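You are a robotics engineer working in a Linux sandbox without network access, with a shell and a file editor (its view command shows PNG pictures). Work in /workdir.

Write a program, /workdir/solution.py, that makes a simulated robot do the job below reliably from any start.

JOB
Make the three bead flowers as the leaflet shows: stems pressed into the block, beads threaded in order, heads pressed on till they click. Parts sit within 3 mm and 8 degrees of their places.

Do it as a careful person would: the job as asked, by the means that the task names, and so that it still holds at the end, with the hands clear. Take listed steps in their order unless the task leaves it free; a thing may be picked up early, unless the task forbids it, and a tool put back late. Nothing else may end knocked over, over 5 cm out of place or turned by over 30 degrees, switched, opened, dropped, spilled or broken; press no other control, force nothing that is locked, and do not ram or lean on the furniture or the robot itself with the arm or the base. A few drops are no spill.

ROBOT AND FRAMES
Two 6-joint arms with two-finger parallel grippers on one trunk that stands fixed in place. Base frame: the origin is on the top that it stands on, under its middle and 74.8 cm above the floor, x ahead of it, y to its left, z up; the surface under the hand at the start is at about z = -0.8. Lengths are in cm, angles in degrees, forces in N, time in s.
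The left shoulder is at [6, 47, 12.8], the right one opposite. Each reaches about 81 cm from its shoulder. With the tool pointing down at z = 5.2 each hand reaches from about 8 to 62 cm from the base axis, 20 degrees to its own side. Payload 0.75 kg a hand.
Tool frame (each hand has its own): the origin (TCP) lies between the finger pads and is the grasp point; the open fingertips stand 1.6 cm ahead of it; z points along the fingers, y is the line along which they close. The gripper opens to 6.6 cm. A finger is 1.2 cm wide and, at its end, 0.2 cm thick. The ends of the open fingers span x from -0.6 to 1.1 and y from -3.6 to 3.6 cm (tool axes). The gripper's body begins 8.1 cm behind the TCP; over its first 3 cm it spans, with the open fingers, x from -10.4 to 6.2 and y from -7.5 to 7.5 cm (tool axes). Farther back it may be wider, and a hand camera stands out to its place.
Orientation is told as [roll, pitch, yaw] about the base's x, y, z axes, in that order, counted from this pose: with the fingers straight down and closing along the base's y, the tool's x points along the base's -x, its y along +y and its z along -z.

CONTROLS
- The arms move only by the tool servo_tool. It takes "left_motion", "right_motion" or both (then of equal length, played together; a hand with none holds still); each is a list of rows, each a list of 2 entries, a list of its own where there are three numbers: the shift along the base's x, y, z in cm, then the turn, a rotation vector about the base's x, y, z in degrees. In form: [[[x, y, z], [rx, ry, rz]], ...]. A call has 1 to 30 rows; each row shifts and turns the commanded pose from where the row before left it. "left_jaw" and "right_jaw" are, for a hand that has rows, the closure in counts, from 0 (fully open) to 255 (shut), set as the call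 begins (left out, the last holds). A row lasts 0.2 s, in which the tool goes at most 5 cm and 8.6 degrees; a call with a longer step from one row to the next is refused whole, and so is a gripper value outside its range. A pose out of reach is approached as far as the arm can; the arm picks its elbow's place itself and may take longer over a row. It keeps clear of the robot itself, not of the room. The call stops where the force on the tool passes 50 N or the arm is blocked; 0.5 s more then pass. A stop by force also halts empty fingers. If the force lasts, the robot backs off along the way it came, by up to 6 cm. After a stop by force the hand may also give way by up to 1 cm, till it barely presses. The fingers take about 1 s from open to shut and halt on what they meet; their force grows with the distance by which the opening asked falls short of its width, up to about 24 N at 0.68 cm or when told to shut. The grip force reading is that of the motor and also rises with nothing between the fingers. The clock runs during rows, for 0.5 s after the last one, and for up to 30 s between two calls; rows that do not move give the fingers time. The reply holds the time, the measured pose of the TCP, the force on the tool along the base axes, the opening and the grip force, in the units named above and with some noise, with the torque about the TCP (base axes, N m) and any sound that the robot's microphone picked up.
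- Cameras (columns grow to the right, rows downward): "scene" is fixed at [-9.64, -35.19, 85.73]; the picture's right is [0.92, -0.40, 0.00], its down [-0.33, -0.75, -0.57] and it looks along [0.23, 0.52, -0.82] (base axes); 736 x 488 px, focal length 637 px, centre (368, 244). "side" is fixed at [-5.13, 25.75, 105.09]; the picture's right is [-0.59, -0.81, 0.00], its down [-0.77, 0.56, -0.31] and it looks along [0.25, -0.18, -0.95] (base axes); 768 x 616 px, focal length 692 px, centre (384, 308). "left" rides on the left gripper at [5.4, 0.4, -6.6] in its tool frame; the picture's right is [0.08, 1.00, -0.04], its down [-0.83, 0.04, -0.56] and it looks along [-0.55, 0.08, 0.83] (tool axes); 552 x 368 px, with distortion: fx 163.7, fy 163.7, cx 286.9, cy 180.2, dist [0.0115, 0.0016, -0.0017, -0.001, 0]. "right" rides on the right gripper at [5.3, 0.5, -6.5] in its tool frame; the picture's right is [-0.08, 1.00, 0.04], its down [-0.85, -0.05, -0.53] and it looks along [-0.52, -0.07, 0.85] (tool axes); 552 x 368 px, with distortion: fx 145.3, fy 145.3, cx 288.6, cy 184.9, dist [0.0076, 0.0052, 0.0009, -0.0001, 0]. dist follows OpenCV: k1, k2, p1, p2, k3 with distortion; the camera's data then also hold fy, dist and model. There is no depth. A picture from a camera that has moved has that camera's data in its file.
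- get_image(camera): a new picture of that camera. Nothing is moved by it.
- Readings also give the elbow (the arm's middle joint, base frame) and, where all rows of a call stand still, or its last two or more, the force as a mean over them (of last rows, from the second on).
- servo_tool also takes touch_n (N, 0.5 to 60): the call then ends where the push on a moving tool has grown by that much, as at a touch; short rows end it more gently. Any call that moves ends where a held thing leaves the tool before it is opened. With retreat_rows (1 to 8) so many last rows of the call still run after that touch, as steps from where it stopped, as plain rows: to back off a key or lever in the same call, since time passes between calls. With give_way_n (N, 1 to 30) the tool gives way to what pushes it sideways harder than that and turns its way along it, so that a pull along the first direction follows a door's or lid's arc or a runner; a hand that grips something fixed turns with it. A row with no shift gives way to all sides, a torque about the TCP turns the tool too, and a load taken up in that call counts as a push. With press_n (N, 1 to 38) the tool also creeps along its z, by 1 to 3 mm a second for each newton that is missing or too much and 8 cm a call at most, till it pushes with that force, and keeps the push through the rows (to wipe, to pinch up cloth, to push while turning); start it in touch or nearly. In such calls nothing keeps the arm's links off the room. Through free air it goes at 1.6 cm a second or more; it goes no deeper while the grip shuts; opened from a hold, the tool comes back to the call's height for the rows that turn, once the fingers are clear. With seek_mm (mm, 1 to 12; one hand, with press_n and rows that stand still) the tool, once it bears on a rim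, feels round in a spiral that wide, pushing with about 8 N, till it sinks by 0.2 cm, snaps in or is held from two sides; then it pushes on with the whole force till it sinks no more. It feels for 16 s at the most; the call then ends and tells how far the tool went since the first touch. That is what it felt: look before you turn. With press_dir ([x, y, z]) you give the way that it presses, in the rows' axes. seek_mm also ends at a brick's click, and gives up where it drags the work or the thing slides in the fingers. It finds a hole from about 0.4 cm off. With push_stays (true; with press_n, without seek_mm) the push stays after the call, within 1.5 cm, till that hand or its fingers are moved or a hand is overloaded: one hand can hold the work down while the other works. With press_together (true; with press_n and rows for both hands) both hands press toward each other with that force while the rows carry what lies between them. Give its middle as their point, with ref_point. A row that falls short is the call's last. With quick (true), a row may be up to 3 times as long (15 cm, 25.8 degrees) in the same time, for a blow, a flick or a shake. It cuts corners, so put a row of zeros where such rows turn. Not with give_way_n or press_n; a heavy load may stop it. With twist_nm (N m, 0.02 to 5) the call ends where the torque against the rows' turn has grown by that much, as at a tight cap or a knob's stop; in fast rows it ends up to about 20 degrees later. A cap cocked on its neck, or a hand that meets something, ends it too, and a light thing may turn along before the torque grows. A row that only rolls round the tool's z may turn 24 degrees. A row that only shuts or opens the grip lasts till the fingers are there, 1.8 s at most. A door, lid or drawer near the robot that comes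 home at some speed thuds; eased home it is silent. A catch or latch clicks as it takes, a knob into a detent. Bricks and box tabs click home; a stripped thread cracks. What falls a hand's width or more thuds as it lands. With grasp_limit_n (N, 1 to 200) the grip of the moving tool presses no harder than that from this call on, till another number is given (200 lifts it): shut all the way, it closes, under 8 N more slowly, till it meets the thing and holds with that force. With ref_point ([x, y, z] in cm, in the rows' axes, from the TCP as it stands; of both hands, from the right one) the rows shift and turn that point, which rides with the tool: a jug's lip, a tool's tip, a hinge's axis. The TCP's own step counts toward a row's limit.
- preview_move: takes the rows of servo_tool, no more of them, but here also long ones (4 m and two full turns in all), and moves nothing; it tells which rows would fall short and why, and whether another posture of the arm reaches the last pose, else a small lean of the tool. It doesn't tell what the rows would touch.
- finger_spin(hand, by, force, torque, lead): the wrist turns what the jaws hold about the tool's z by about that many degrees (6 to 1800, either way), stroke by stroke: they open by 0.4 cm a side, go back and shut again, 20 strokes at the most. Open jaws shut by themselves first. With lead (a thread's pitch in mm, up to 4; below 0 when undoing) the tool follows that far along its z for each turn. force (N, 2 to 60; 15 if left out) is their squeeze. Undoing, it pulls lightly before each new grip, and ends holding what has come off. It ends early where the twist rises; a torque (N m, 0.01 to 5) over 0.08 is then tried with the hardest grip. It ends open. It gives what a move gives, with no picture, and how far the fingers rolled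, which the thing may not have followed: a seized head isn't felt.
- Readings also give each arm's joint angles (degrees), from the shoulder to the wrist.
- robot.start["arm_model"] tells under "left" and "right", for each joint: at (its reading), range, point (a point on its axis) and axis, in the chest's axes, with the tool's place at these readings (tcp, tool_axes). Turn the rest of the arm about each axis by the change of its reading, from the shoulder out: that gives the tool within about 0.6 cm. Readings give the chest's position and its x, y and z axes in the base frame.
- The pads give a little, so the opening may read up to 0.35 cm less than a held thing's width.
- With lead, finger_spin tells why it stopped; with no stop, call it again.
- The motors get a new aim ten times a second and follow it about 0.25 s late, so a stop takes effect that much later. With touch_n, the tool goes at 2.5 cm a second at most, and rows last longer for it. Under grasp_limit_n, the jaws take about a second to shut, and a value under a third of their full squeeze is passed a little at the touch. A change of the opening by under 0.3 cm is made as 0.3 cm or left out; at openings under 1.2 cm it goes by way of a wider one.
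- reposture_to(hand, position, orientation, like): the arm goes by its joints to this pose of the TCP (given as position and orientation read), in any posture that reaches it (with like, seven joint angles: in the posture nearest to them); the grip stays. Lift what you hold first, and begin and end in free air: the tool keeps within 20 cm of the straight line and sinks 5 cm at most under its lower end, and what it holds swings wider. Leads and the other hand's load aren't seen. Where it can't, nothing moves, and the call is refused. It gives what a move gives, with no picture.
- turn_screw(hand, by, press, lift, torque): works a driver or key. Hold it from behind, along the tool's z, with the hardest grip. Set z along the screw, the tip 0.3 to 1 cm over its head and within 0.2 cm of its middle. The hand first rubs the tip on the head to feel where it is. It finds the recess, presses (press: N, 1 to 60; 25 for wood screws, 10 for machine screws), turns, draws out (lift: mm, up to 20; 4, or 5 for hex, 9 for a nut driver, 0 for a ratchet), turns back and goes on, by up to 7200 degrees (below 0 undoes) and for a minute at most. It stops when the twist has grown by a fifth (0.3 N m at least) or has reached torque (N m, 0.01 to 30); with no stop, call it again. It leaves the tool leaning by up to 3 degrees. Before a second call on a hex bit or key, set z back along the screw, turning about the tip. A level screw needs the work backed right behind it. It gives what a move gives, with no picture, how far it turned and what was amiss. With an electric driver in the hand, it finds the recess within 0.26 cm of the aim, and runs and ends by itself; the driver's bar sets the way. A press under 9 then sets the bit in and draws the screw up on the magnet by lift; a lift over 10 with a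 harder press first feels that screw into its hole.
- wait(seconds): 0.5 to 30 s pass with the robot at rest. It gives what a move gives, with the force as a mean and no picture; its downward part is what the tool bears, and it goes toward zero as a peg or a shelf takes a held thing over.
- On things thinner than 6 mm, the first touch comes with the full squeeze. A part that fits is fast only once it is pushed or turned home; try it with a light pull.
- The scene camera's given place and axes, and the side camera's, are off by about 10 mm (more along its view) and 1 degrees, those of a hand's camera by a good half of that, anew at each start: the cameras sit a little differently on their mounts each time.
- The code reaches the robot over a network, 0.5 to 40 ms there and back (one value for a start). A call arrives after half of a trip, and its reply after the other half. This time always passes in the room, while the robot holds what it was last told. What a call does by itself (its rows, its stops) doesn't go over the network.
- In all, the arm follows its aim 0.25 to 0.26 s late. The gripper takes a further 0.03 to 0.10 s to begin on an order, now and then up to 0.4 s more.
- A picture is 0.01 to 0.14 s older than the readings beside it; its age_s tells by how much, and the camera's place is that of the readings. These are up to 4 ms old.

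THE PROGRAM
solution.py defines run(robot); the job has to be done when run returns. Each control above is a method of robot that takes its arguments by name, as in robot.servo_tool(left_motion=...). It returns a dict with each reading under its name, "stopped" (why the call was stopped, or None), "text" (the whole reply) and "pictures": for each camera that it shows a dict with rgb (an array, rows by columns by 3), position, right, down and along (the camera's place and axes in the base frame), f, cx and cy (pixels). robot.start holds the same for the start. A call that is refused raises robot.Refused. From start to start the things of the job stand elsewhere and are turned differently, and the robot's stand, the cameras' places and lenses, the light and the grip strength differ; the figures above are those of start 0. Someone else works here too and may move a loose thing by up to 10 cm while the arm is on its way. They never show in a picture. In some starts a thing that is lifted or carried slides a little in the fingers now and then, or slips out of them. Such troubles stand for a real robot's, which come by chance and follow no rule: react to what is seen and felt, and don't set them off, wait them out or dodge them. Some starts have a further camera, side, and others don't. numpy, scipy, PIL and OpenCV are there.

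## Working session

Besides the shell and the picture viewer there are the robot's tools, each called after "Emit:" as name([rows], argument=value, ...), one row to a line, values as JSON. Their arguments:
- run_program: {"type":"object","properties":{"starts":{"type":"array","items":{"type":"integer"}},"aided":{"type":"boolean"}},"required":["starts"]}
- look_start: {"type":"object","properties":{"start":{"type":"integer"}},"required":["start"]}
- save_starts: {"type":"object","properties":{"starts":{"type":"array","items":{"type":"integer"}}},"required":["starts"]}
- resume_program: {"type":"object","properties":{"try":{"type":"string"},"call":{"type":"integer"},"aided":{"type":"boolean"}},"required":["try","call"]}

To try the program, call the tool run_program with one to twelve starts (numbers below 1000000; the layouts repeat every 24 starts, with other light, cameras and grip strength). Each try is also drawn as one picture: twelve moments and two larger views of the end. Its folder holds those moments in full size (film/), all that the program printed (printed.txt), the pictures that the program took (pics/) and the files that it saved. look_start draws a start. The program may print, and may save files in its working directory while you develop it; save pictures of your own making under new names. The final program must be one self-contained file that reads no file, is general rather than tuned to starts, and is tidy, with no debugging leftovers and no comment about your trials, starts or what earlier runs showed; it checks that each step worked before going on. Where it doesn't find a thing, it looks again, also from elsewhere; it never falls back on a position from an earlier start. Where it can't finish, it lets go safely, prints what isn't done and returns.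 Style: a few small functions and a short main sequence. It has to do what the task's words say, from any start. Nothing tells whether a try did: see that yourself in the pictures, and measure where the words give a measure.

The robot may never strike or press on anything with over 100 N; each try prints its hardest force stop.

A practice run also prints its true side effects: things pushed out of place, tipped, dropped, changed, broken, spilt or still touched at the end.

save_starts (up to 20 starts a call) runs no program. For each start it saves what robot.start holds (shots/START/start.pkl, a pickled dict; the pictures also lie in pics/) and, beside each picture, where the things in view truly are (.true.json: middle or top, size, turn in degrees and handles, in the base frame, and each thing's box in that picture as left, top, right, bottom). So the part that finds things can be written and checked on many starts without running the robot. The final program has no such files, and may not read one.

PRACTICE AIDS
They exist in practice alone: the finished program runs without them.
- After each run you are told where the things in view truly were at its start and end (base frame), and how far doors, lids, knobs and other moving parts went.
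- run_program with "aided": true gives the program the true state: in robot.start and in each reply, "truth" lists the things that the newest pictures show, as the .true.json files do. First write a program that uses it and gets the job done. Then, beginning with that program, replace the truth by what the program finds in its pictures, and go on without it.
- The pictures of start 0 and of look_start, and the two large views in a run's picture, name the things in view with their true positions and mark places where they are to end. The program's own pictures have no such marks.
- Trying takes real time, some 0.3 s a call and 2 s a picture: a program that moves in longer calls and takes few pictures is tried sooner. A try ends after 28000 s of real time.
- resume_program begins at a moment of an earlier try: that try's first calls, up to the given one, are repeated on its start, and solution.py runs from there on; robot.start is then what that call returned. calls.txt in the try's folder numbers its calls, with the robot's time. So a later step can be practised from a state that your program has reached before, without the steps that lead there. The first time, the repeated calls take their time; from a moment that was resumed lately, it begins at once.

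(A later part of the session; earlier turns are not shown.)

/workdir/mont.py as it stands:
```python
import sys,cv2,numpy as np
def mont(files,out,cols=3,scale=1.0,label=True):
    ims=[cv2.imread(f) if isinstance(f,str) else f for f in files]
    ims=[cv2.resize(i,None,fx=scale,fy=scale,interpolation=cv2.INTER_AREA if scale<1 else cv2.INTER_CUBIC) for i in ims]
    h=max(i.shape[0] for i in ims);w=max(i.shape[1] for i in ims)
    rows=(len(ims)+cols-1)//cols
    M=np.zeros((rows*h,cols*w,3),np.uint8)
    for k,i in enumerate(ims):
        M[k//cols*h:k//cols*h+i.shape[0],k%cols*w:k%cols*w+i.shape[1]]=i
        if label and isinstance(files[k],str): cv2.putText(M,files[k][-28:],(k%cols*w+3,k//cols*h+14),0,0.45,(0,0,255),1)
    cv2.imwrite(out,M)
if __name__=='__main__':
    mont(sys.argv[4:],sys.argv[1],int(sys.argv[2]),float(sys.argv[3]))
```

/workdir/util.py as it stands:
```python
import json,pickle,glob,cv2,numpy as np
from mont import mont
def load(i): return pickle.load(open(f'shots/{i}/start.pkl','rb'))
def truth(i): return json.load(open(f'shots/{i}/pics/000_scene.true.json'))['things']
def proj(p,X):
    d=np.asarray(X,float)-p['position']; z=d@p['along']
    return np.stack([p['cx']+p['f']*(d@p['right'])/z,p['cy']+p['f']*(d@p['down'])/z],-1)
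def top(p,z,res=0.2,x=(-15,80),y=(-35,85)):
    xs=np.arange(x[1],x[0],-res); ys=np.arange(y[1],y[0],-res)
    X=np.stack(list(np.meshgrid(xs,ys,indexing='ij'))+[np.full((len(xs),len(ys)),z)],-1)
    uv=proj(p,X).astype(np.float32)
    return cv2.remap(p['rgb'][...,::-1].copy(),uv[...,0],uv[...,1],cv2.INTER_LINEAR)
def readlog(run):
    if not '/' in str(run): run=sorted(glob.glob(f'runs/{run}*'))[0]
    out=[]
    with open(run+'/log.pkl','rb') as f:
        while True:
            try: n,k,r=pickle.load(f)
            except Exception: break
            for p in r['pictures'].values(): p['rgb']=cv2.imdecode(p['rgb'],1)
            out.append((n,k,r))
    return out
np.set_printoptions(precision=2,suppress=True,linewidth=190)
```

Emit:
run_program(starts=[314,315,316,317,318,319,320,321,322,323,324,325])

```text
start 314: the program ran to its end; ended at 1382 s after 1420 calls; force stops 0; side effects: none; picture: runs/053_start314/film.png
truly, at the start (base frame, cm): flower block middle [29.8, 7.4, 1.2], turned 86.0 degrees; round bead middle [48.0, 35.5, 0.7], turned 52.0 degrees; disc bead middle [28.9, 23.5, 0.2], turned -7.0 degrees; round bead middle [30.6, -21.9, 0.7], turned 121.0 degrees; cube bead middle [38.8, 23.1, 0.6], turned 108.0 degrees; round bead middle [30.4, -11.5, 0.7], turned -14.0 degrees; barrel bead middle [16.7, 21.7, 0.9], turned -62.0 degrees; disc bead middle [21.3, 26.8, 0.2], turned 8.0 degrees; round bead middle [12.1, 11.6, 0.7], turned -12.0 degrees; barrel bead middle [8.4, 0.5, 0.9], turned -136.0 degrees; round bead middle [21.7, 13.3, 0.7], turned 90.0 degrees; cube bead middle [37.9, 13.2, 0.6], turned -154.0 degrees; round bead middle [12.8, -14.5, 0.7], turned 177.0 degrees; short stem middle [28.1, 45.8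, 4.9], turned 124.0 degrees; forget-me-not head middle [40.0, 3.2, 1.1], turned 86.0 degrees; long stem middle [40.5, 42.9, 7.3], turned -103.0 degrees
truly, at the end (base frame, cm): flower block middle [30.0, 7.4, 1.2], turned 85.0 degrees; round bead middle [29.5, 0.1, 4.0], turned 12.0 degrees; disc bead middle [29.5, 0.2, 5.7], turned -27.0 degrees; round bead middle [29.5, 0.2, 7.4], turned 127.0 degrees; cube bead middle [30.7, 14.6, 8.8], turned 126.0 degrees; round bead middle [30.1, 7.4, 6.1], turned -25.0 degrees; barrel bead middle [30.0, 7.5, 8.5], turned -58.0 degrees; disc bead middle [30.0, 7.5, 10.5], turned 23.0 degrees; round bead middle [30.1, 7.5, 12.2], turned 11.0 degrees; barrel bead middle [30.6, 14.7, 4.2], turned -145.0 degrees; round bead middle [30.7, 14.6, 6.7], turned -119.0 degrees; cube bead middle [30.0, 7.4, 3.9], turned -162.0 degrees; round bead middle [30.7, 14.7, 10.9], turned -143.0 degrees; short stem middle [29.5, 0.2, 5.3], turned 107.0 degrees; forget-me-not head middle [29.5, 0.2, 10.3], turned 56.0 degrees; long stem middle [30.0, 7.4, 7.7], turned -163.0 degrees
Trouble with the yellow stem: the yellow stem does not go on
Trouble with the yellow stem: the yellow stem does not go on
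The three flowers are made.

start 315: the program ran to its end; ended at 962 s after 967 calls; force stops 0; side effects: none; picture: runs/053_start315/film.png
truly, at the start (base frame, cm): flower block middle [36.2, 21.4, 0.9], turned 168.0 degrees; round bead middle [40.3, 40.3, 0.3], turned 8.0 degrees; disc bead middle [18.4, 3.7, -0.2], turned -74.0 degrees; round bead middle [46.2, -1.4, 0.3], turned 96.0 degrees; cube bead middle [37.3, -7.8, 0.2], turned 119.0 degrees; round bead middle [26.2, 11.4, 0.3], turned 149.0 degrees; barrel bead middle [10.8, -5.4, 0.5], turned 93.0 degrees; disc bead middle [18.2, 60.7, -0.2], turned -39.0 degrees; round bead middle [23.9, 40.8, 0.3], turned 11.0 degrees; barrel bead middle [7.5, 29.3, 0.5], turned 154.0 degrees; round bead middle [17.2, 13.1, 0.3], turned 142.0 degrees; cube bead middle [38.7, 12.4, 0.2], turned 10.0 degrees; round bead middle [30.9, 33.0, 0.3], turned -64.0 degrees; short stem middle [29.8, 55.5, 4.6], turned -80.0 degrees; forget-me-not head middle [36.4, 47.1, 0.7], turned -136.0 degrees; long stem middle [41.2, 61.9, 7.1], turned -60.0 degrees
truly, at the end (base frame, cm): flower block middle [36.1, 21.3, 0.9], turned 168.0 degrees; round bead middle [28.7, 22.8, 10.8], turned -13.0 degrees; disc bead middle [43.4, 19.8, 5.4], turned -34.0 degrees; round bead middle [43.4, 19.8, 7.2], turned 40.0 degrees; cube bead middle [28.7, 22.8, 8.6], turned 126.0 degrees; round bead middle [43.4, 19.7, 3.7], turned 156.0 degrees; barrel bead middle [36.1, 21.3, 8.3], turned 109.0 degrees; disc bead middle [36.1, 21.3, 10.4], turned -37.0 degrees; round bead middle [36.1, 21.2, 12.1], turned -54.0 degrees; barrel bead middle [28.7, 22.9, 4.0], turned -127.0 degrees; round bead middle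 [28.8, 22.8, 6.5], turned 160.0 degrees; cube bead middle [36.1, 21.2, 3.6], turned 56.0 degrees; round bead middle [36.1, 21.4, 5.8], turned -146.0 degrees; short stem middle [43.4, 19.8, 5.1], turned -144.0 degrees; forget-me-not head middle [43.4, 19.8, 10.2], turned -166.0 degrees; long stem middle [36.1, 21.3, 7.5], turned -60.0 degrees
The three flowers are made.

start 316: the program ran to its end; ended at 989 s after 969 calls; force stops 0; side effects: none; picture: runs/053_start316/film.png
truly, at the start (base frame, cm): flower block middle [24.2, 11.1, 1.2], turned 1.0 degrees; round bead middle [36.3, 55.5, 0.7], turned 165.0 degrees; disc bead middle [38.0, 1.9, 0.3], turned 169.0 degrees; round bead middle [30.8, -7.2, 0.7], turned -48.0 degrees; cube bead middle [40.8, 39.8, 0.7], turned 3.0 degrees; round bead middle [32.2, -1.8, 0.7], turned -133.0 degrees; barrel bead middle [26.9, -9.4, 1.0], turned 45.0 degrees; disc bead middle [26.2, 47.8, 0.3], turned -108.0 degrees; round bead middle [57.3, 49.1, 0.7], turned 83.0 degrees; barrel bead middle [22.1, 34.7, 1.0], turned -83.0 degrees; round bead middle [42.8, 11.3, 0.7], turned 4.0 degrees; cube bead middle [47.6, 38.3, 0.7], turned -33.0 degrees; round bead middle [44.0, -12.4, 0.7], turned -134.0 degrees; short stem middle [35.3, 48.5, 4.7], turned 34.0 degrees; forget-me-not head middle [34.1, -13.5, 1.1], turned -19.0 degrees; long stem middle [46.5, 45.4, 7.0], turned -105.0 degrees
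truly, at the end (base frame, cm): flower block middle [24.2, 11.2, 1.2], turned 1.0 degrees; round bead middle [17.3, 11.0, 3.8], turned -150.0 degrees; disc bead middle [24.2, 11.2, 10.0], turned -164.0 degrees; round bead middle [31.2, 11.3, 6.4], turned 21.0 degrees; cube bead middle [31.2, 11.3, 8.4], turned 23.0 degrees; round bead middle [31.2, 11.3, 10.4], turned -124.0 degrees; barrel bead middle [24.2, 11.2, 8.1], turned 52.0 degrees; disc bead middle [17.4, 11.0, 5.5], turned -144.0 degrees; round bead middle [24.2, 11.2, 11.6], turned 51.0 degrees; barrel bead middle [31.1, 11.3, 4.1], turned -95.0 degrees; round bead middle [17.3, 11.0, 7.1], turned -18.0 degrees; cube bead middle [24.2, 11.2, 3.8], turned -155.0 degrees; round bead middle [24.3, 11.2, 5.8], turned -139.0 degrees; short stem middle [17.4, 11.0, 5.1], turned -45.0 degrees; forget-me-not head middle [17.4, 11.0, 9.8], turned 145.0 degrees; tulip head middle [24.2, 11.2, 15.2], turned -103.0 degrees
The three flowers are made.

start 317: the program ran to its end; ended at 998 s after 1004 calls; force stops 0; side effects: none; picture: runs/053_start317/film.png
truly, at the start (base frame, cm): flower block middle [27.0, 21.3, 1.1], turned -88.0 degrees; round bead middle [33.6, 3.7, 0.6], turned -115.0 degrees; disc bead middle [20.0, 35.6, 0.1], turned 165.0 degrees; round bead middle [36.0, 28.7, 0.6], turned 138.0 degrees; cube bead middle [21.1, 5.3, 0.5], turned 97.0 degrees; round bead middle [40.6, 28.8, 0.6], turned 37.0 degrees; barrel bead middle [10.3, 32.1, 0.8], turned -6.0 degrees; disc bead middle [52.9, 50.6, 0.1], turned 87.0 degrees; round bead middle [25.7, 38.0, 0.6], turned -5.0 degrees; barrel bead middle [35.4, 15.4, 0.8], turned -159.0 degrees; round bead middle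 [9.1, 15.8, 0.6], turned 141.0 degrees; cube bead middle [9.4, -12.4, 0.5], turned -174.0 degrees; round bead middle [41.8, 3.5, 0.6], turned 114.0 degrees; short stem middle [29.8, 57.8, 4.8], turned 89.0 degrees; forget-me-not head middle [42.5, 11.8, 1.0], turned 98.0 degrees; long stem middle [35.8, 60.1, 7.2], turned -68.0 degrees
truly, at the end (base frame, cm): flower block middle [27.1, 21.1, 1.1], turned -88.0 degrees; round bead middle [27.1, 21.2, 5.9], turned -133.0 degrees; disc bead middle [26.9, 28.4, 5.6], turned 106.0 degrees; round bead middle [26.8, 28.4, 7.3], turned 123.0 degrees; cube bead middle [27.2, 21.2, 3.8], turned 134.0 degrees; round bead middle [26.8, 28.4, 3.9], turned 16.0 degrees; barrel bead middle [27.1, 21.1, 8.4], turned 26.0 degrees; disc bead middle [27.2, 21.2, 10.3], turned -97.0 degrees; round bead middle [27.1, 21.1, 12.0], turned -101.0 degrees; barrel bead middle [27.4, 14.0, 4.1], turned 148.0 degrees; round bead middle [27.4, 14.0, 6.6], turned -172.0 degrees; cube bead middle [27.4, 14.0, 8.7], turned -147.0 degrees; round bead middle [27.4, 14.0, 10.8], turned 107.0 degrees; short stem middle [26.8, 28.4, 5.2], turned 69.0 degrees; forget-me-not head middle [26.8, 28.4, 10.2], turned 116.0 degrees; long stem middle [27.1, 21.1, 7.6], turned -62.0 degrees
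Trouble with the white bead: the white bead is no longer where it was
The three flowers are made.

start 318: the program ran to its end; ended at 1192 s after 1109 calls; force stops 0; side effects: none; picture: runs/053_start318/film.png
truly, at the start (base frame, cm): flower block middle [29.5, 16.5, 1.3], turned 162.0 degrees; round bead middle [56.2, 38.2, 0.7], turned -53.0 degrees; disc bead middle [11.9, 1.0, 0.3], turned 31.0 degrees; round bead middle [27.0, 42.1, 0.7], turned -93.0 degrees; cube bead middle [31.3, -15.0, 0.7], turned 156.0 degrees; round bead middle [35.9, -6.4, 0.7], turned 144.0 degrees; barrel bead middle [11.1, 35.0, 1.0], turned 50.0 degrees; disc bead middle [19.8, 32.8, 0.3], turned -178.0 degrees; round bead middle [19.0, -7.5, 0.7], turned -146.0 degrees; barrel bead middle [26.1, 1.8, 1.0], turned -36.0 degrees; round bead middle [10.5, -4.1, 0.7], turned -2.0 degrees; cube bead middle [42.7, -12.7, 0.7], turned 79.0 degrees; round bead middle [34.2, -10.9, 0.7], turned -171.0 degrees; short stem middle [31.4, 54.6, 5.0], turned 105.0 degrees; forget-me-not head middle [43.7, 27.2, 1.2], turned -10.0 degrees; long stem middle [37.2, 52.6, 7.5], turned -108.0 degrees
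truly, at the end (base frame, cm): flower block middle [34.4, 21.4, 1.3], turned 106.0 degrees; round bead middle [36.4, 14.4, 4.1], turned -148.0 degrees; disc bead middle [34.4, 21.5, 10.7], turned 31.0 degrees; round bead middle [36.4, 14.4, 7.6], turned -82.0 degrees; cube bead middle [34.3, 21.4, 4.1], turned -132.0 degrees; round bead middle [34.4, 21.5, 6.2], turned 148.0 degrees; barrel bead middle [34.4, 21.5, 8.7], turned 55.0 degrees; disc bead middle [36.5, 14.4, 5.8], turned -160.0 degrees; round bead middle [34.4, 21.5, 12.4], turned -116.0 degrees; barrel bead middle [32.3, 28.5, 4.4], turned -12.0 degrees; round bead middle [32.2, 28.5, 6.9], turned 44.0 degrees; cube bead middle [32.3, 28.6, 9.0], turned -35.0 degrees; round bead middle [32.3, 28.6, 11.2], turned -110.0 degrees; short stem middle [36.5, 14.3, 5.5], turned 70.0 degrees; forget-me-not head middle [36.5, 14.3, 10.5], turned -29.0 degrees; long stem middle [34.4, 21.4, 7.9], turned -163.0 degrees
Trouble with the pink bead: the pink bead is no longer where it was
Trouble with the yellow bead: the yellow bead is no longer where it was
The three flowers are made.

start 319: the program ran to its end; ended at 949 s after 937 calls; force stops 0; side effects: none; picture: runs/053_start319/film.png
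truly, at the start (base frame, cm): flower block middle [33.6, 4.7, 0.9], turned -12.0 degrees; round bead middle [40.9, -4.4, 0.4], turned 43.0 degrees; disc bead middle [17.1, 21.4, 0.0], turned 73.0 degrees; round bead middle [35.1, -11.8, 0.4], turned 132.0 degrees; cube bead middle [39.1, 20.7, 0.4], turned -10.0 degrees; round bead middle [21.7, 28.2, 0.4], turned 18.0 degrees; barrel bead middle [29.3, -17.0, 0.7], turned 20.0 degrees; disc bead middle [50.7, 46.1, 0.0], turned 52.0 degrees; round bead middle [30.2, -7.9, 0.4], turned 141.0 degrees; barrel bead middle [18.6, 8.2, 0.7], turned 37.0 degrees; round bead middle [27.1, -4.8, 0.4], turned -129.0 degrees; cube bead middle [38.4, -19.6, 0.4], turned -128.0 degrees; round bead middle [26.0, 17.7, 0.4], turned 8.0 degrees; short stem middle [43.3, 34.6, 4.3], turned 89.0 degrees; forget-me-not head middle [53.3, -22.3, 0.8], turned -50.0 degrees; long stem middle [54.5, 34.9, 6.5], turned -88.0 degrees
truly, at the end (base frame, cm): flower block middle [33.8, 4.6, 0.9], turned -13.0 degrees; round bead middle [40.2, 3.2, 9.8], turned 35.0 degrees; disc bead middle [33.7, 4.6, 9.3], turned 72.0 degrees; round bead middle [27.4, 6.1, 6.5], turned 149.0 degrees; cube bead middle [33.8, 4.7, 3.4], turned -63.0 degrees; round bead middle [33.7, 4.6, 5.3], turned 41.0 degrees; barrel bead middle [33.8, 4.7, 7.5], turned 34.0 degrees; disc bead middle [27.4, 6.1, 5.0], turned 70.0 degrees; round bead middle [33.8, 4.7, 10.9], turned 145.0 degrees; barrel bead middle [40.3, 3.1, 3.7], turned 68.0 degrees; round bead middle [40.2, 3.2, 5.9], turned -107.0 degrees; cube bead middle [40.2, 3.2, 7.8], turned -126.0 degrees; round bead middle [27.4, 6.1, 3.4], turned 7.0 degrees; short stem middle [27.4, 6.2, 4.7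], turned 51.0 degrees; forget-me-not head middle [27.4, 6.2, 9.2], turned -48.0 degrees; long stem middle [33.8, 4.6, 6.8], turned -130.0 degrees
The three flowers are made.

start 320: the program ran to its end; ended at 1012 s after 1016 calls; force stops 0; side effects: none; picture: runs/053_start320/film.png
truly, at the start (base frame, cm): flower block middle [27.0, 20.6, 1.4], turned 166.0 degrees; round bead middle [21.5, 11.3, 0.8], turned 34.0 degrees; disc bead middle [34.4, -11.7, 0.3], turned 23.0 degrees; round bead middle [48.7, 38.2, 0.8], turned 70.0 degrees; cube bead middle [50.1, 27.4, 0.8], turned 70.0 degrees; round bead middle [26.1, 6.4, 0.8], turned -100.0 degrees; barrel bead middle [26.9, 11.4, 1.1], turned 0.0 degrees; disc bead middle [37.6, 33.2, 0.3], turned -108.0 degrees; round bead middle [26.7, 29.1, 0.8], turned -39.0 degrees; barrel bead middle [43.7, 11.0, 1.1], turned -122.0 degrees; round bead middle [34.1, -7.1, 0.8], turned 117.0 degrees; cube bead middle [15.2, 8.9, 0.8], turned -6.0 degrees; round bead middle [32.5, -3.2, 0.8], turned -111.0 degrees; short stem middle [49.1, 46.6, 5.2], turned -58.0 degrees; forget-me-not head middle [44.1, 1.7, 1.3], turned -154.0 degrees; long stem middle [55.2, 44.8, 7.7], turned -106.0 degrees
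truly, at the end (base frame, cm): flower block middle [27.0, 20.6, 1.4], turned 166.0 degrees; round bead middle [34.3, 18.8, 4.3], turned 15.0 degrees; disc bead middle [34.3, 18.7, 6.0], turned 42.0 degrees; round bead middle [34.4, 18.8, 7.8], turned -33.0 degrees; cube bead middle [27.0, 20.6, 4.2], turned 34.0 degrees; round bead middle [27.1, 20.6, 6.4], turned -78.0 degrees; barrel bead middle [27.1, 20.6, 8.9], turned 78.0 degrees; disc bead middle [27.1, 20.6, 11.0], turned -126.0 degrees; round bead middle [27.0, 20.6, 12.7], turned -159.0 degrees; barrel bead middle [19.7, 22.4, 4.5], turned -130.0 degrees; round bead middle [19.8, 22.4, 7.1], turned 118.0 degrees; cube bead middle [19.8, 22.4, 9.3], turned 27.0 degrees; round bead middle [19.7, 22.3, 11.5], turned -96.0 degrees; short stem middle [34.4, 18.8, 5.7], turned -58.0 degrees; forget-me-not head middle [34.4, 18.8, 10.8], turned -141.0 degrees; long stem middle [27.0, 20.6, 8.1], turned -165.0 degrees
The three flowers are made.

start 321: the program ran to its end; ended at 881 s after 907 calls; force stops 0; side effects: none; picture: runs/053_start321/film.png
truly, at the start (base frame, cm): flower block middle [18.7, 21.6, 1.0], turned -106.0 degrees; round bead middle [34.7, 20.9, 0.4], turned 147.0 degrees; disc bead middle [31.1, 11.9, -0.1], turned 31.0 degrees; round bead middle [48.4, 53.9, 0.4], turned -104.0 degrees; cube bead middle [8.2, 10.7, 0.3], turned -99.0 degrees; round bead middle [31.3, 6.3, 0.4], turned 1.0 degrees; barrel bead middle [43.9, 37.5, 0.6], turned 174.0 degrees; disc bead middle [25.9, 40.5, -0.1], turned -17.0 degrees; round bead middle [42.6, 17.2, 0.4], turned -24.0 degrees; barrel bead middle [49.6, 12.5, 0.6], turned -150.0 degrees; round bead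 middle [54.3, 52.0, 0.4], turned -59.0 degrees; cube bead middle [36.5, 1.2, 0.3], turned 167.0 degrees; round bead middle [29.7, -5.7, 0.4], turned 85.0 degrees; short stem middle [21.7, 55.5, 4.8], turned 94.0 degrees; forget-me-not head middle [28.3, 47.6, 0.8], turned -152.0 degrees; long stem middle [33.8, 60.7, 7.3], turned -66.0 degrees
truly, at the end (base frame, cm): flower block middle [18.7, 21.5, 1.0], turned -106.0 degrees; round bead middle [20.8, 28.8, 3.8], turned 136.0 degrees; disc bead middle [20.8, 28.7, 5.6], turned 10.0 degrees; round bead middle [20.8, 28.8, 7.4], turned -135.0 degrees; cube bead middle [16.5, 14.2, 8.8], turned -153.0 degrees; round bead middle [16.5, 14.2, 11.0], turned -9.0 degrees; barrel bead middle [18.6, 21.6, 8.5], turned 143.0 degrees; disc bead middle [18.7, 21.6, 10.6], turned 11.0 degrees; round bead middle [18.6, 21.6, 12.3], turned 10.0 degrees; barrel bead middle [16.5, 14.3, 4.1], turned -179.0 degrees; round bead middle [16.5, 14.3, 6.6], turned 161.0 degrees; cube bead middle [18.6, 21.5, 3.8], turned -144.0 degrees; round bead middle [18.7, 21.5, 6.0], turned 89.0 degrees; short stem middle [20.8, 28.8, 5.2], turned 27.0 degrees; forget-me-not head middle [20.8, 28.8, 10.4], turned 159.0 degrees; long stem middle [18.7, 21.5, 7.7], turned -84.0 degrees
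The three flowers are made.

start 322: the program ran to its end; ended at 1040 s after 1070 calls; force stops 0; side effects: none; picture: runs/053_start322/film.png
truly, at the start (base frame, cm): flower block middle [32.9, 19.2, 1.1], turned -106.0 degrees; round bead middle [44.8, 15.5, 0.5], turned -51.0 degrees; disc bead middle [25.1, -12.9, 0.1], turned 160.0 degrees; round bead middle [18.4, 33.0, 0.5], turned 78.0 degrees; cube bead middle [41.9, -12.0, 0.5], turned 25.0 degrees; round bead middle [14.0, 8.8, 0.5], turned 103.0 degrees; barrel bead middle [8.8, -7.5, 0.8], turned 163.0 degrees; disc bead middle [44.2, 31.0, 0.1], turned 87.0 degrees; round bead middle [44.6, 8.4, 0.5], turned -163.0 degrees; barrel bead middle [36.7, -0.6, 0.8], turned -104.0 degrees; round bead middle [19.0, 22.7, 0.5], turned -178.0 degrees; cube bead middle [36.9, 54.0, 0.5], turned -177.0 degrees; round bead middle [26.8, 0.2, 0.5], turned 89.0 degrees; short stem middle [36.0, 45.7, 4.5], turned 4.0 degrees; forget-me-not head middle [33.1, 35.1, 0.9], turned -102.0 degrees; long stem middle [41.4, 44.1, 6.7], turned -105.0 degrees
truly, at the end (base frame, cm): flower block middle [32.9, 19.2, 1.1], turned -106.0 degrees; round bead middle [34.8, 25.6, 3.6], turned -72.0 degrees; disc bead middle [32.9, 19.2, 9.7], turned -174.0 degrees; round bead middle [30.9, 12.7, 6.2], turned 63.0 degrees; cube bead middle [32.9, 19.2, 3.6], turned 40.0 degrees; round bead middle [30.9, 12.7, 10.1], turned 124.0 degrees; barrel bead middle [32.9, 19.2, 7.8], turned -154.0 degrees; disc bead middle [34.9, 25.7, 5.2], turned 74.0 degrees; round bead middle [32.9, 19.2, 11.3], turned -154.0 degrees; barrel bead middle [31.0, 12.6, 3.9], turned -111.0 degrees; round bead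 middle [34.8, 25.7, 6.8], turned -169.0 degrees; cube bead middle [31.0, 12.7, 8.1], turned 155.0 degrees; round bead middle [32.9, 19.1, 5.6], turned 166.0 degrees; short stem middle [34.8, 25.7, 4.9], turned 6.0 degrees; forget-me-not head middle [34.8, 25.7, 9.5], turned -120.0 degrees; long stem middle [32.9, 19.2, 7.1], turned -145.0 degrees
Trouble with the purple bead: the purple bead is no longer where it was
The three flowers are made.

start 323: the program ran to its end; ended at 882 s after 920 calls; force stops 0; side effects: none; picture: runs/053_start323/film.png
truly, at the start (base frame, cm): flower block middle [29.1, 20.8, 1.1], turned -83.0 degrees; round bead middle [32.0, 3.1, 0.5], turned -142.0 degrees; disc bead middle [24.9, -11.6, 0.0], turned -150.0 degrees; round bead middle [25.8, 37.7, 0.5], turned -47.0 degrees; cube bead middle [53.3, -0.5, 0.5], turned 36.0 degrees; round bead middle [14.9, 13.5, 0.5], turned -40.0 degrees; barrel bead middle [15.8, -12.5, 0.8], turned 4.0 degrees; disc bead middle [32.5, 57.6, 0.0], turned -5.0 degrees; round bead middle [14.6, 23.6, 0.5], turned 22.0 degrees; barrel bead middle [38.5, 39.1, 0.8], turned -107.0 degrees; round bead middle [40.7, 28.0, 0.5], turned -132.0 degrees; cube bead middle [37.0, 19.2, 0.5], turned -30.0 degrees; round bead middle [26.2, -0.3, 0.5], turned 158.0 degrees; short stem middle [36.2, 48.0, 4.7], turned 31.0 degrees; forget-me-not head middle [20.8, 3.0, 0.9], turned 141.0 degrees; long stem middle [47.6, 53.0, 7.1], turned -66.0 degrees
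truly, at the end (base frame, cm): flower block middle [28.9, 20.8, 1.1], turned -84.0 degrees; round bead middle [28.2, 28.0, 3.8], turned -133.0 degrees; disc bead middle [28.8, 20.8, 10.2], turned -125.0 degrees; round bead middle [28.2, 27.9, 7.1], turned -49.0 degrees; cube bead middle [29.6, 13.7, 8.5], turned 76.0 degrees; round bead middle [28.9, 20.8, 5.8], turned -30.0 degrees; barrel bead middle [28.8, 20.8, 8.2], turned 19.0 degrees; disc bead middle [28.2, 27.9, 5.5], turned -14.0 degrees; round bead middle [28.8, 20.8, 11.9], turned 46.0 degrees; barrel bead middle [29.6, 13.6, 4.0], turned -123.0 degrees; round bead middle [29.6, 13.7, 6.4], turned -170.0 degrees; cube bead middle [28.9, 20.8, 3.7], turned -51.0 degrees; round bead middle [29.5, 13.7, 10.6], turned 129.0 degrees; short stem middle [28.2, 27.9, 5.1], turned -6.0 degrees; forget-me-not head middle [28.2, 27.9, 10.0], turned 147.0 degrees; long stem middle [28.9, 20.8, 7.5], turned -125.0 degrees
The three flowers are made.

start 324: the program ran to its end; ended at 935 s after 962 calls; force stops 0; side effects: none; picture: runs/053_start324/film.png
truly, at the start (base frame, cm): flower block middle [29.4, 23.2, 0.8], turned -97.0 degrees; round bead middle [32.6, 3.7, 0.2], turned 27.0 degrees; disc bead middle [38.0, 1.7, -0.3], turned 87.0 degrees; round bead middle [15.8, 0.5, 0.2], turned 30.0 degrees; cube bead middle [15.4, 10.4, 0.2], turned 0.0 degrees; round bead middle [24.9, 39.1, 0.2], turned 148.0 degrees; barrel bead middle [42.8, 21.9, 0.5], turned 86.0 degrees; disc bead middle [37.2, 37.3, -0.3], turned -170.0 degrees; round bead middle [45.1, 4.5, 0.2], turned 119.0 degrees; barrel bead middle [40.1, 19.2, 0.5], turned 46.0 degrees; round bead middle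 [31.4, 40.8, 0.2], turned 109.0 degrees; cube bead middle [28.3, 56.0, 0.2], turned -60.0 degrees; round bead middle [15.9, 24.5, 0.2], turned -17.0 degrees; short stem middle [41.7, 53.8, 4.5], turned 163.0 degrees; forget-me-not head middle [49.4, -7.1, 0.6], turned -40.0 degrees; long stem middle [53.4, 58.2, 7.0], turned -69.0 degrees
truly, at the end (base frame, cm): flower block middle [29.3, 23.2, 0.8], turned -97.0 degrees; round bead middle [28.4, 15.9, 10.7], turned 25.0 degrees; disc bead middle [29.3, 23.2, 10.2], turned 115.0 degrees; round bead middle [28.5, 15.8, 6.4], turned 49.0 degrees; cube bead middle [28.4, 15.8, 8.5], turned 41.0 degrees; round bead middle [29.3, 23.3, 5.7], turned -162.0 degrees; barrel bead middle [29.3, 23.3, 8.2], turned 64.0 degrees; disc bead middle [30.1, 30.6, 5.3], turned 89.0 degrees; round bead middle [29.3, 23.2, 12.0], turned 137.0 degrees; barrel bead middle [28.5, 15.8, 3.9], turned -7.0 degrees; round bead middle [30.2, 30.5, 7.1], turned 116.0 degrees; cube bead middle [29.3, 23.1, 3.6], turned -136.0 degrees; round bead middle [30.2, 30.6, 3.6], turned -42.0 degrees; forget-me-not head middle [30.2, 30.6, 10.1], turned -8.0 degrees; long stem middle [29.3, 23.2, 7.4], turned -124.0 degrees; tulip head middle [29.3, 23.2, 15.8], turned -56.0 degrees
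The three flowers are made.

start 325: the program ran to its end; ended at 1110 s after 1105 calls; force stops 0; side effects: none; picture: runs/053_start325/film.png
truly, at the start (base frame, cm): flower block middle [21.4, 24.1, 0.6], turned 174.0 degrees; round bead middle [19.2, 42.9, 0.1], turned -39.0 degrees; disc bead middle [42.5, 15.6, -0.4], turned -68.0 degrees; round bead middle [36.9, 34.9, 0.1], turned 109.0 degrees; cube bead middle [14.8, -0.7, 0.0], turned 121.0 degrees; round bead middle [21.2, 9.1, 0.1], turned 67.0 degrees; barrel bead middle [28.5, 9.5, 0.3], turned -89.0 degrees; disc bead middle [19.2, 35.5, -0.4], turned 165.0 degrees; round bead middle [20.7, 5.2, 0.1], turned 19.0 degrees; barrel bead middle [22.9, 52.6, 0.3], turned 165.0 degrees; round bead middle [24.2, 40.6, 0.1], turned 57.0 degrees; cube bead middle [23.0, -6.0, 0.0], turned 49.0 degrees; round bead middle [35.5, 5.6, 0.1], turned -65.0 degrees; short stem middle [40.0, 49.2, 4.1], turned -99.0 degrees; forget-me-not head middle [27.7, 32.2, 0.5], turned -92.0 degrees; long stem middle [45.4, 50.9, 6.4], turned -72.0 degrees
truly, at the end (base frame, cm): flower block middle [21.2, 24.3, 0.6], turned 175.0 degrees; round bead middle [14.4, 24.9, 9.8], turned -102.0 degrees; disc bead middle [28.1, 23.7, 4.8], turned 34.0 degrees; round bead middle [28.1, 23.7, 6.4], turned 115.0 degrees; cube bead middle [14.3, 24.9, 7.8], turned 105.0 degrees; round bead middle [21.3, 24.3, 5.2], turned 111.0 degrees; barrel bead middle [21.2, 24.2, 7.5], turned -80.0 degrees; disc bead middle [21.3, 24.3, 9.4], turned 89.0 degrees; round bead middle [21.3, 24.3, 11.0], turned 40.0 degrees; barrel bead middle [14.3, 24.9, 3.5], turned -7.0 degrees; round bead middle [14.4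, 24.9, 5.8], turned 42.0 degrees; cube bead middle [21.2, 24.2, 3.2], turned 90.0 degrees; round bead middle [28.1, 23.6, 3.2], turned -47.0 degrees; forget-me-not head middle [28.1, 23.6, 9.2], turned 159.0 degrees; long stem middle [21.2, 24.3, 6.8], turned -132.0 degrees; tulip head middle [21.2, 24.3, 14.6], turned -161.0 degrees
Trouble with the teal bead: the teal bead is no longer where it was
Trouble with the teal bead: the robot is in its own way
The three flowers are made.
```

```bash
cd /workdir; ls runs/053_start318 runs/053_start318/film; ls runs/053_start318/pics | wc -l; ls runs/053_start318/pics | head -8; head -30 runs/053_start318/calls.txt; cat tmp/end.py; python tmp/end.py 053
```

```text
runs/053_start318:
calls.txt
film
film.png
pics
printed.txt
solution.py

runs/053_start318/film:
00_0s.png
01_39s.png
02_99s.png
03_158s.png
04_220s.png
05_304s.png
06_419s.png
07_574s.png
08_745s.png
09_919s.png
10_1073s.png
11_1192s.png
552
000_left.json
000_left.png
000_right.json
000_right.png
000_scene.json
000_scene.png
000_side.json
000_side.png
1 0.8 s reposture_to
2 1.6 s reposture_to
3 4.1 s servo_tool
4 5.8 s servo_tool
5 6.3 s get_image
6 7.6 s servo_tool
7 8.1 s get_image
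8 9.6 s servo_tool
9 10.1 s get_image
10 11.8 s servo_tool
11 12.2 s get_image
12 13.4 s servo_tool
13 13.8 s get_image
14 15.4 s servo_tool
15 15.8 s get_image
16 18.2 s servo_tool
17 18.6 s get_image
18 20.0 s servo_tool
19 20.4 s get_image
20 22.3 s servo_tool
21 22.7 s get_image
22 24.7 s servo_tool
23 25.1 s get_image
24 26.9 s servo_tool
25 27.3 s get_image
26 28.6 s servo_tool
27 29.1 s get_image
28 31.2 s servo_tool
29 31.7 s get_image
30 33.4 s servo_tool
"""end.py RUN: the flowers in the last film frame of each try (crop round the tulip's red, else the whole frame)"""
import sys;sys.path.insert(0,'.')
from util import *
import json
ims=[]
for d in sorted(glob.glob(f'runs/{sys.argv[1]}_*')):
    n=int(d.split('start')[1]);F=sorted(glob.glob(d+'/film/*'));im=cv2.imread(F[-1]);first=[cv2.imread(f) for f in F[:6]]
    red=lambda i:np.clip(np.log(i[...,2]+8.)-np.log(np.maximum(i[...,1],i[...,0])+8.)-.8,0,1)
    r=cv2.GaussianBlur(np.clip(red(im)-cv2.dilate(np.max([red(f) for f in first],0),np.ones((3,3))),0,1),(0,0),4);v,u=np.unravel_index(r.argmax(),r.shape)
    im=cv2.resize(cv2.getRectSubPix(im,(150,150),(float(u),float(v+35))),(330,330),interpolation=cv2.INTER_CUBIC);cv2.putText(im,str(n),(2,16),0,.6,(0,0,255),2);ims.append(im)
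mont(ims,'tmp/a.png',4)
```

View /workdir/runs/053_start318/film.png

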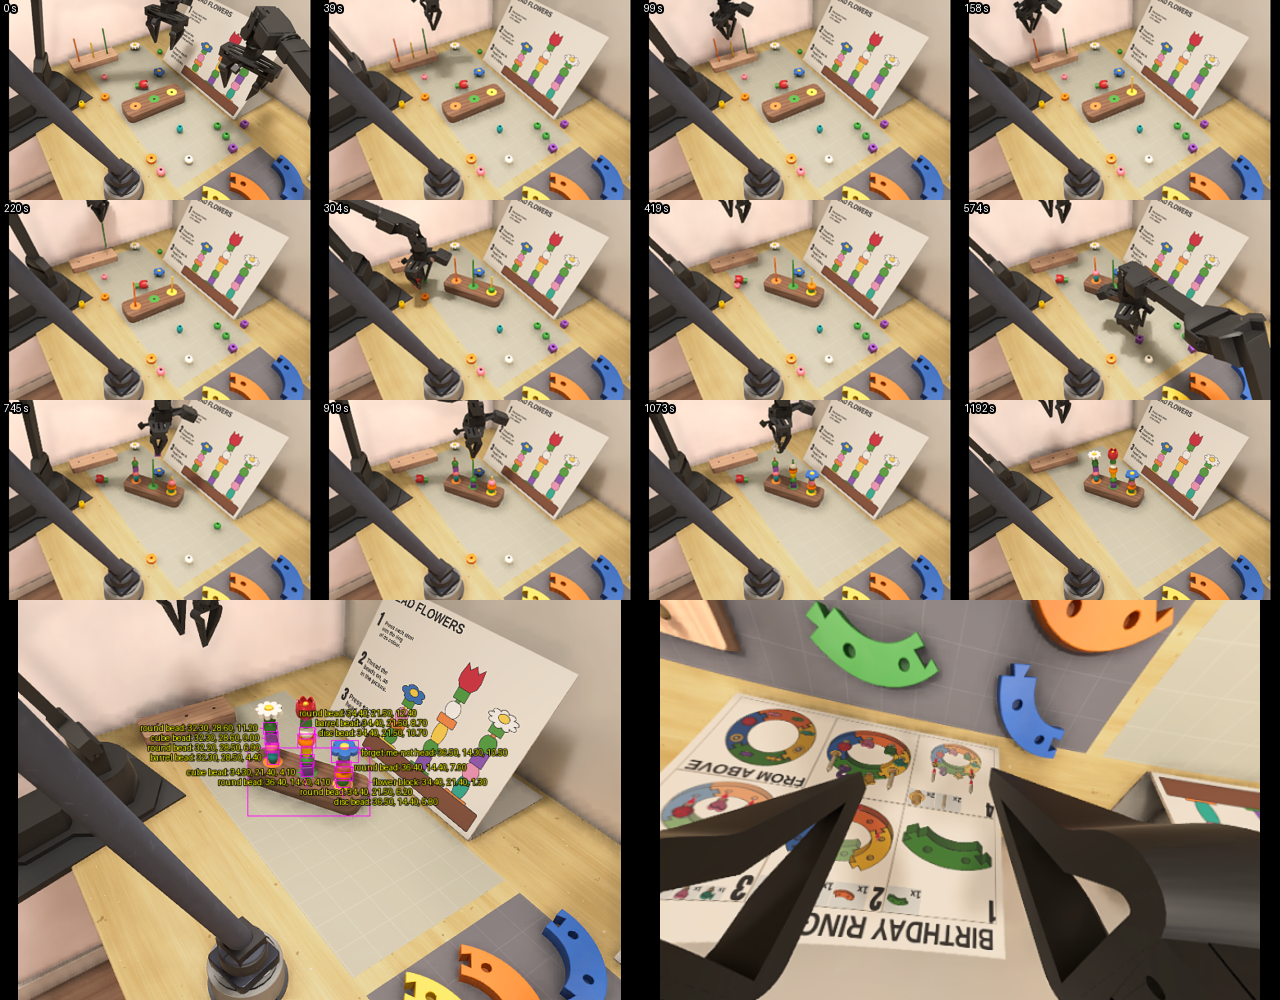

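```bash
cd /workdir && awk '$2>235 && $2<305' runs/053_start318/calls.txt | tr '\n' ';' | sed 's/servo_tool/s/g; s/get_image/IMG/g'; echo; ls runs/053_start318/pics/*.png | sed 's/.*\///' | tr '\n' ' ' | cut -c1-1500; cat util.py | head -60
```

```text
208 235.5 s s;209 236.2 s s;210 237.0 s s;211 237.7 s s;212 239.1 s s;213 240.4 s s;214 241.8 s s;215 242.8 s s;216 243.2 s IMG;217 244.4 s s;218 244.8 s IMG;219 245.8 s s;220 246.2 s IMG;221 248.2 s s;222 249.2 s s;223 249.9 s s;224 250.7 s s;225 251.4 s s;226 252.3 s s;227 253.0 s s;228 254.0 s s;229 254.9 s s;230 259.3 s s;231 260.0 s s;232 261.0 s s;233 261.4 s IMG;234 262.5 s s;235 263.0 s IMG;236 264.1 s s;237 264.6 s IMG;238 266.4 s s;239 267.1 s s;240 267.9 s s;241 268.6 s s;242 269.4 s s;243 271.3 s s;244 273.1 s s;245 274.2 s s;246 277.8 s s;247 278.7 s s;248 279.1 s IMG;249 280.3 s s;250 280.7 s IMG;251 281.7 s s;252 282.1 s IMG;253 283.5 s s;254 284.3 s s;255 285.0 s s;256 285.8 s s;257 286.5 s s;258 287.0 s IMG;259 287.7 s s;260 288.5 s s;261 289.2 s s;262 290.0 s s;263 290.7 s s;264 291.5 s s;265 292.2 s s;266 293.2 s s;267 294.7 s s;268 296.1 s s;269 297.2 s s;270 297.6 s IMG;271 298.8 s s;272 299.2 s IMG;273 300.2 s s;274 300.6 s IMG;275 302.3 s s;276 304.0 s s;
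000_left.png 000_right.png 000_scene.png 000_side.png 006_left.png 008_left.png 010_left.png 013_left.png 015_left.png 017_left.png 020_left.png 022_left.png 024_left.png 027_left.png 029_left.png 031_left.png 034_left.png 036_left.png 038_left.png 041_left.png 044_right.png 047_right.png 049_right.png 052_right.png 054_right.png 056_right.png 059_right.png 061_right.png 067_left.png 069_left.png 072_left.png 084_left.png 086_left.png 088_left.png 095_left.png 1000_left.png 1002_left.png 1006_left.png 1008_left.png 100_left.png 1011_left.png 1021_left.png 1023_left.png 1025_left.png 1031_left.png 103_left.png 1043_left.png 1045_left.png 1047_left.png 1057_left.png 105_left.png 1060_left.png 1062_left.png 1068_left.png 1081_left.png 1083_left.png 1085_left.png 1094_left.png 1105_left.png 1107_left.png 1110_left.png 1119_left.png 112_left.png 1130_left.png 1132_left.png 1134_left.png 1145_left.png 1147_left.png 1149_left.png 1155_left.png 126_left.png 128_left.png 130_left.png 145_left.png 147_left.png 149_left.png 160_left.png 162_left.png 164_left.png 171_left.png 185_left.png 187_left.png 189_left.png 204_left.png 206_left.png 208_left.png 219_left.png 221_left.png 223_left.png 229_left.png 243_left.png 246_left.png 248_left.png 262_left.png 264_left.png 266_left.png 278_left.png 280_left.png 282_left.png 288_left.png 301_left.png 303_left.png 305_left.png 310_left.png 312_left.png 314_left.png 325_left.png 328_left.png 330_left.png 336_left.png 349_left.png 351_left.png 353
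import json,pickle,glob,cv2,numpy as np
from mont import mont
def load(i): return pickle.load(open(f'shots/{i}/start.pkl','rb'))
def truth(i): return json.load(open(f'shots/{i}/pics/000_scene.true.json'))['things']
def proj(p,X):
    d=np.asarray(X,float)-p['position']; z=d@p['along']
    return np.stack([p['cx']+p['f']*(d@p['right'])/z,p['cy']+p['f']*(d@p['down'])/z],-1)
def top(p,z,res=0.2,x=(-15,80),y=(-35,85)):
    xs=np.arange(x[1],x[0],-res); ys=np.arange(y[1],y[0],-res)
    X=np.stack(list(np.meshgrid(xs,ys,indexing='ij'))+[np.full((len(xs),len(ys)),z)],-1)
    uv=proj(p,X).astype(np.float32)
    return cv2.remap(p['rgb'][...,::-1].copy(),uv[...,0],uv[...,1],cv2.INTER_LINEAR)
def readlog(run):
    if not '/' in str(run): run=sorted(glob.glob(f'runs/{run}*'))[0]
    out=[]
    with open(run+'/log.pkl','rb') as f:
        while True:
            try: n,k,r=pickle.load(f)
            except Exception: break
            for p in r['pictures'].values(): p['rgb']=cv2.imdecode(p['rgb'],1)
            out.append((n,k,r))
    return out
np.set_printoptions(precision=2,suppress=True,linewidth=190)
```

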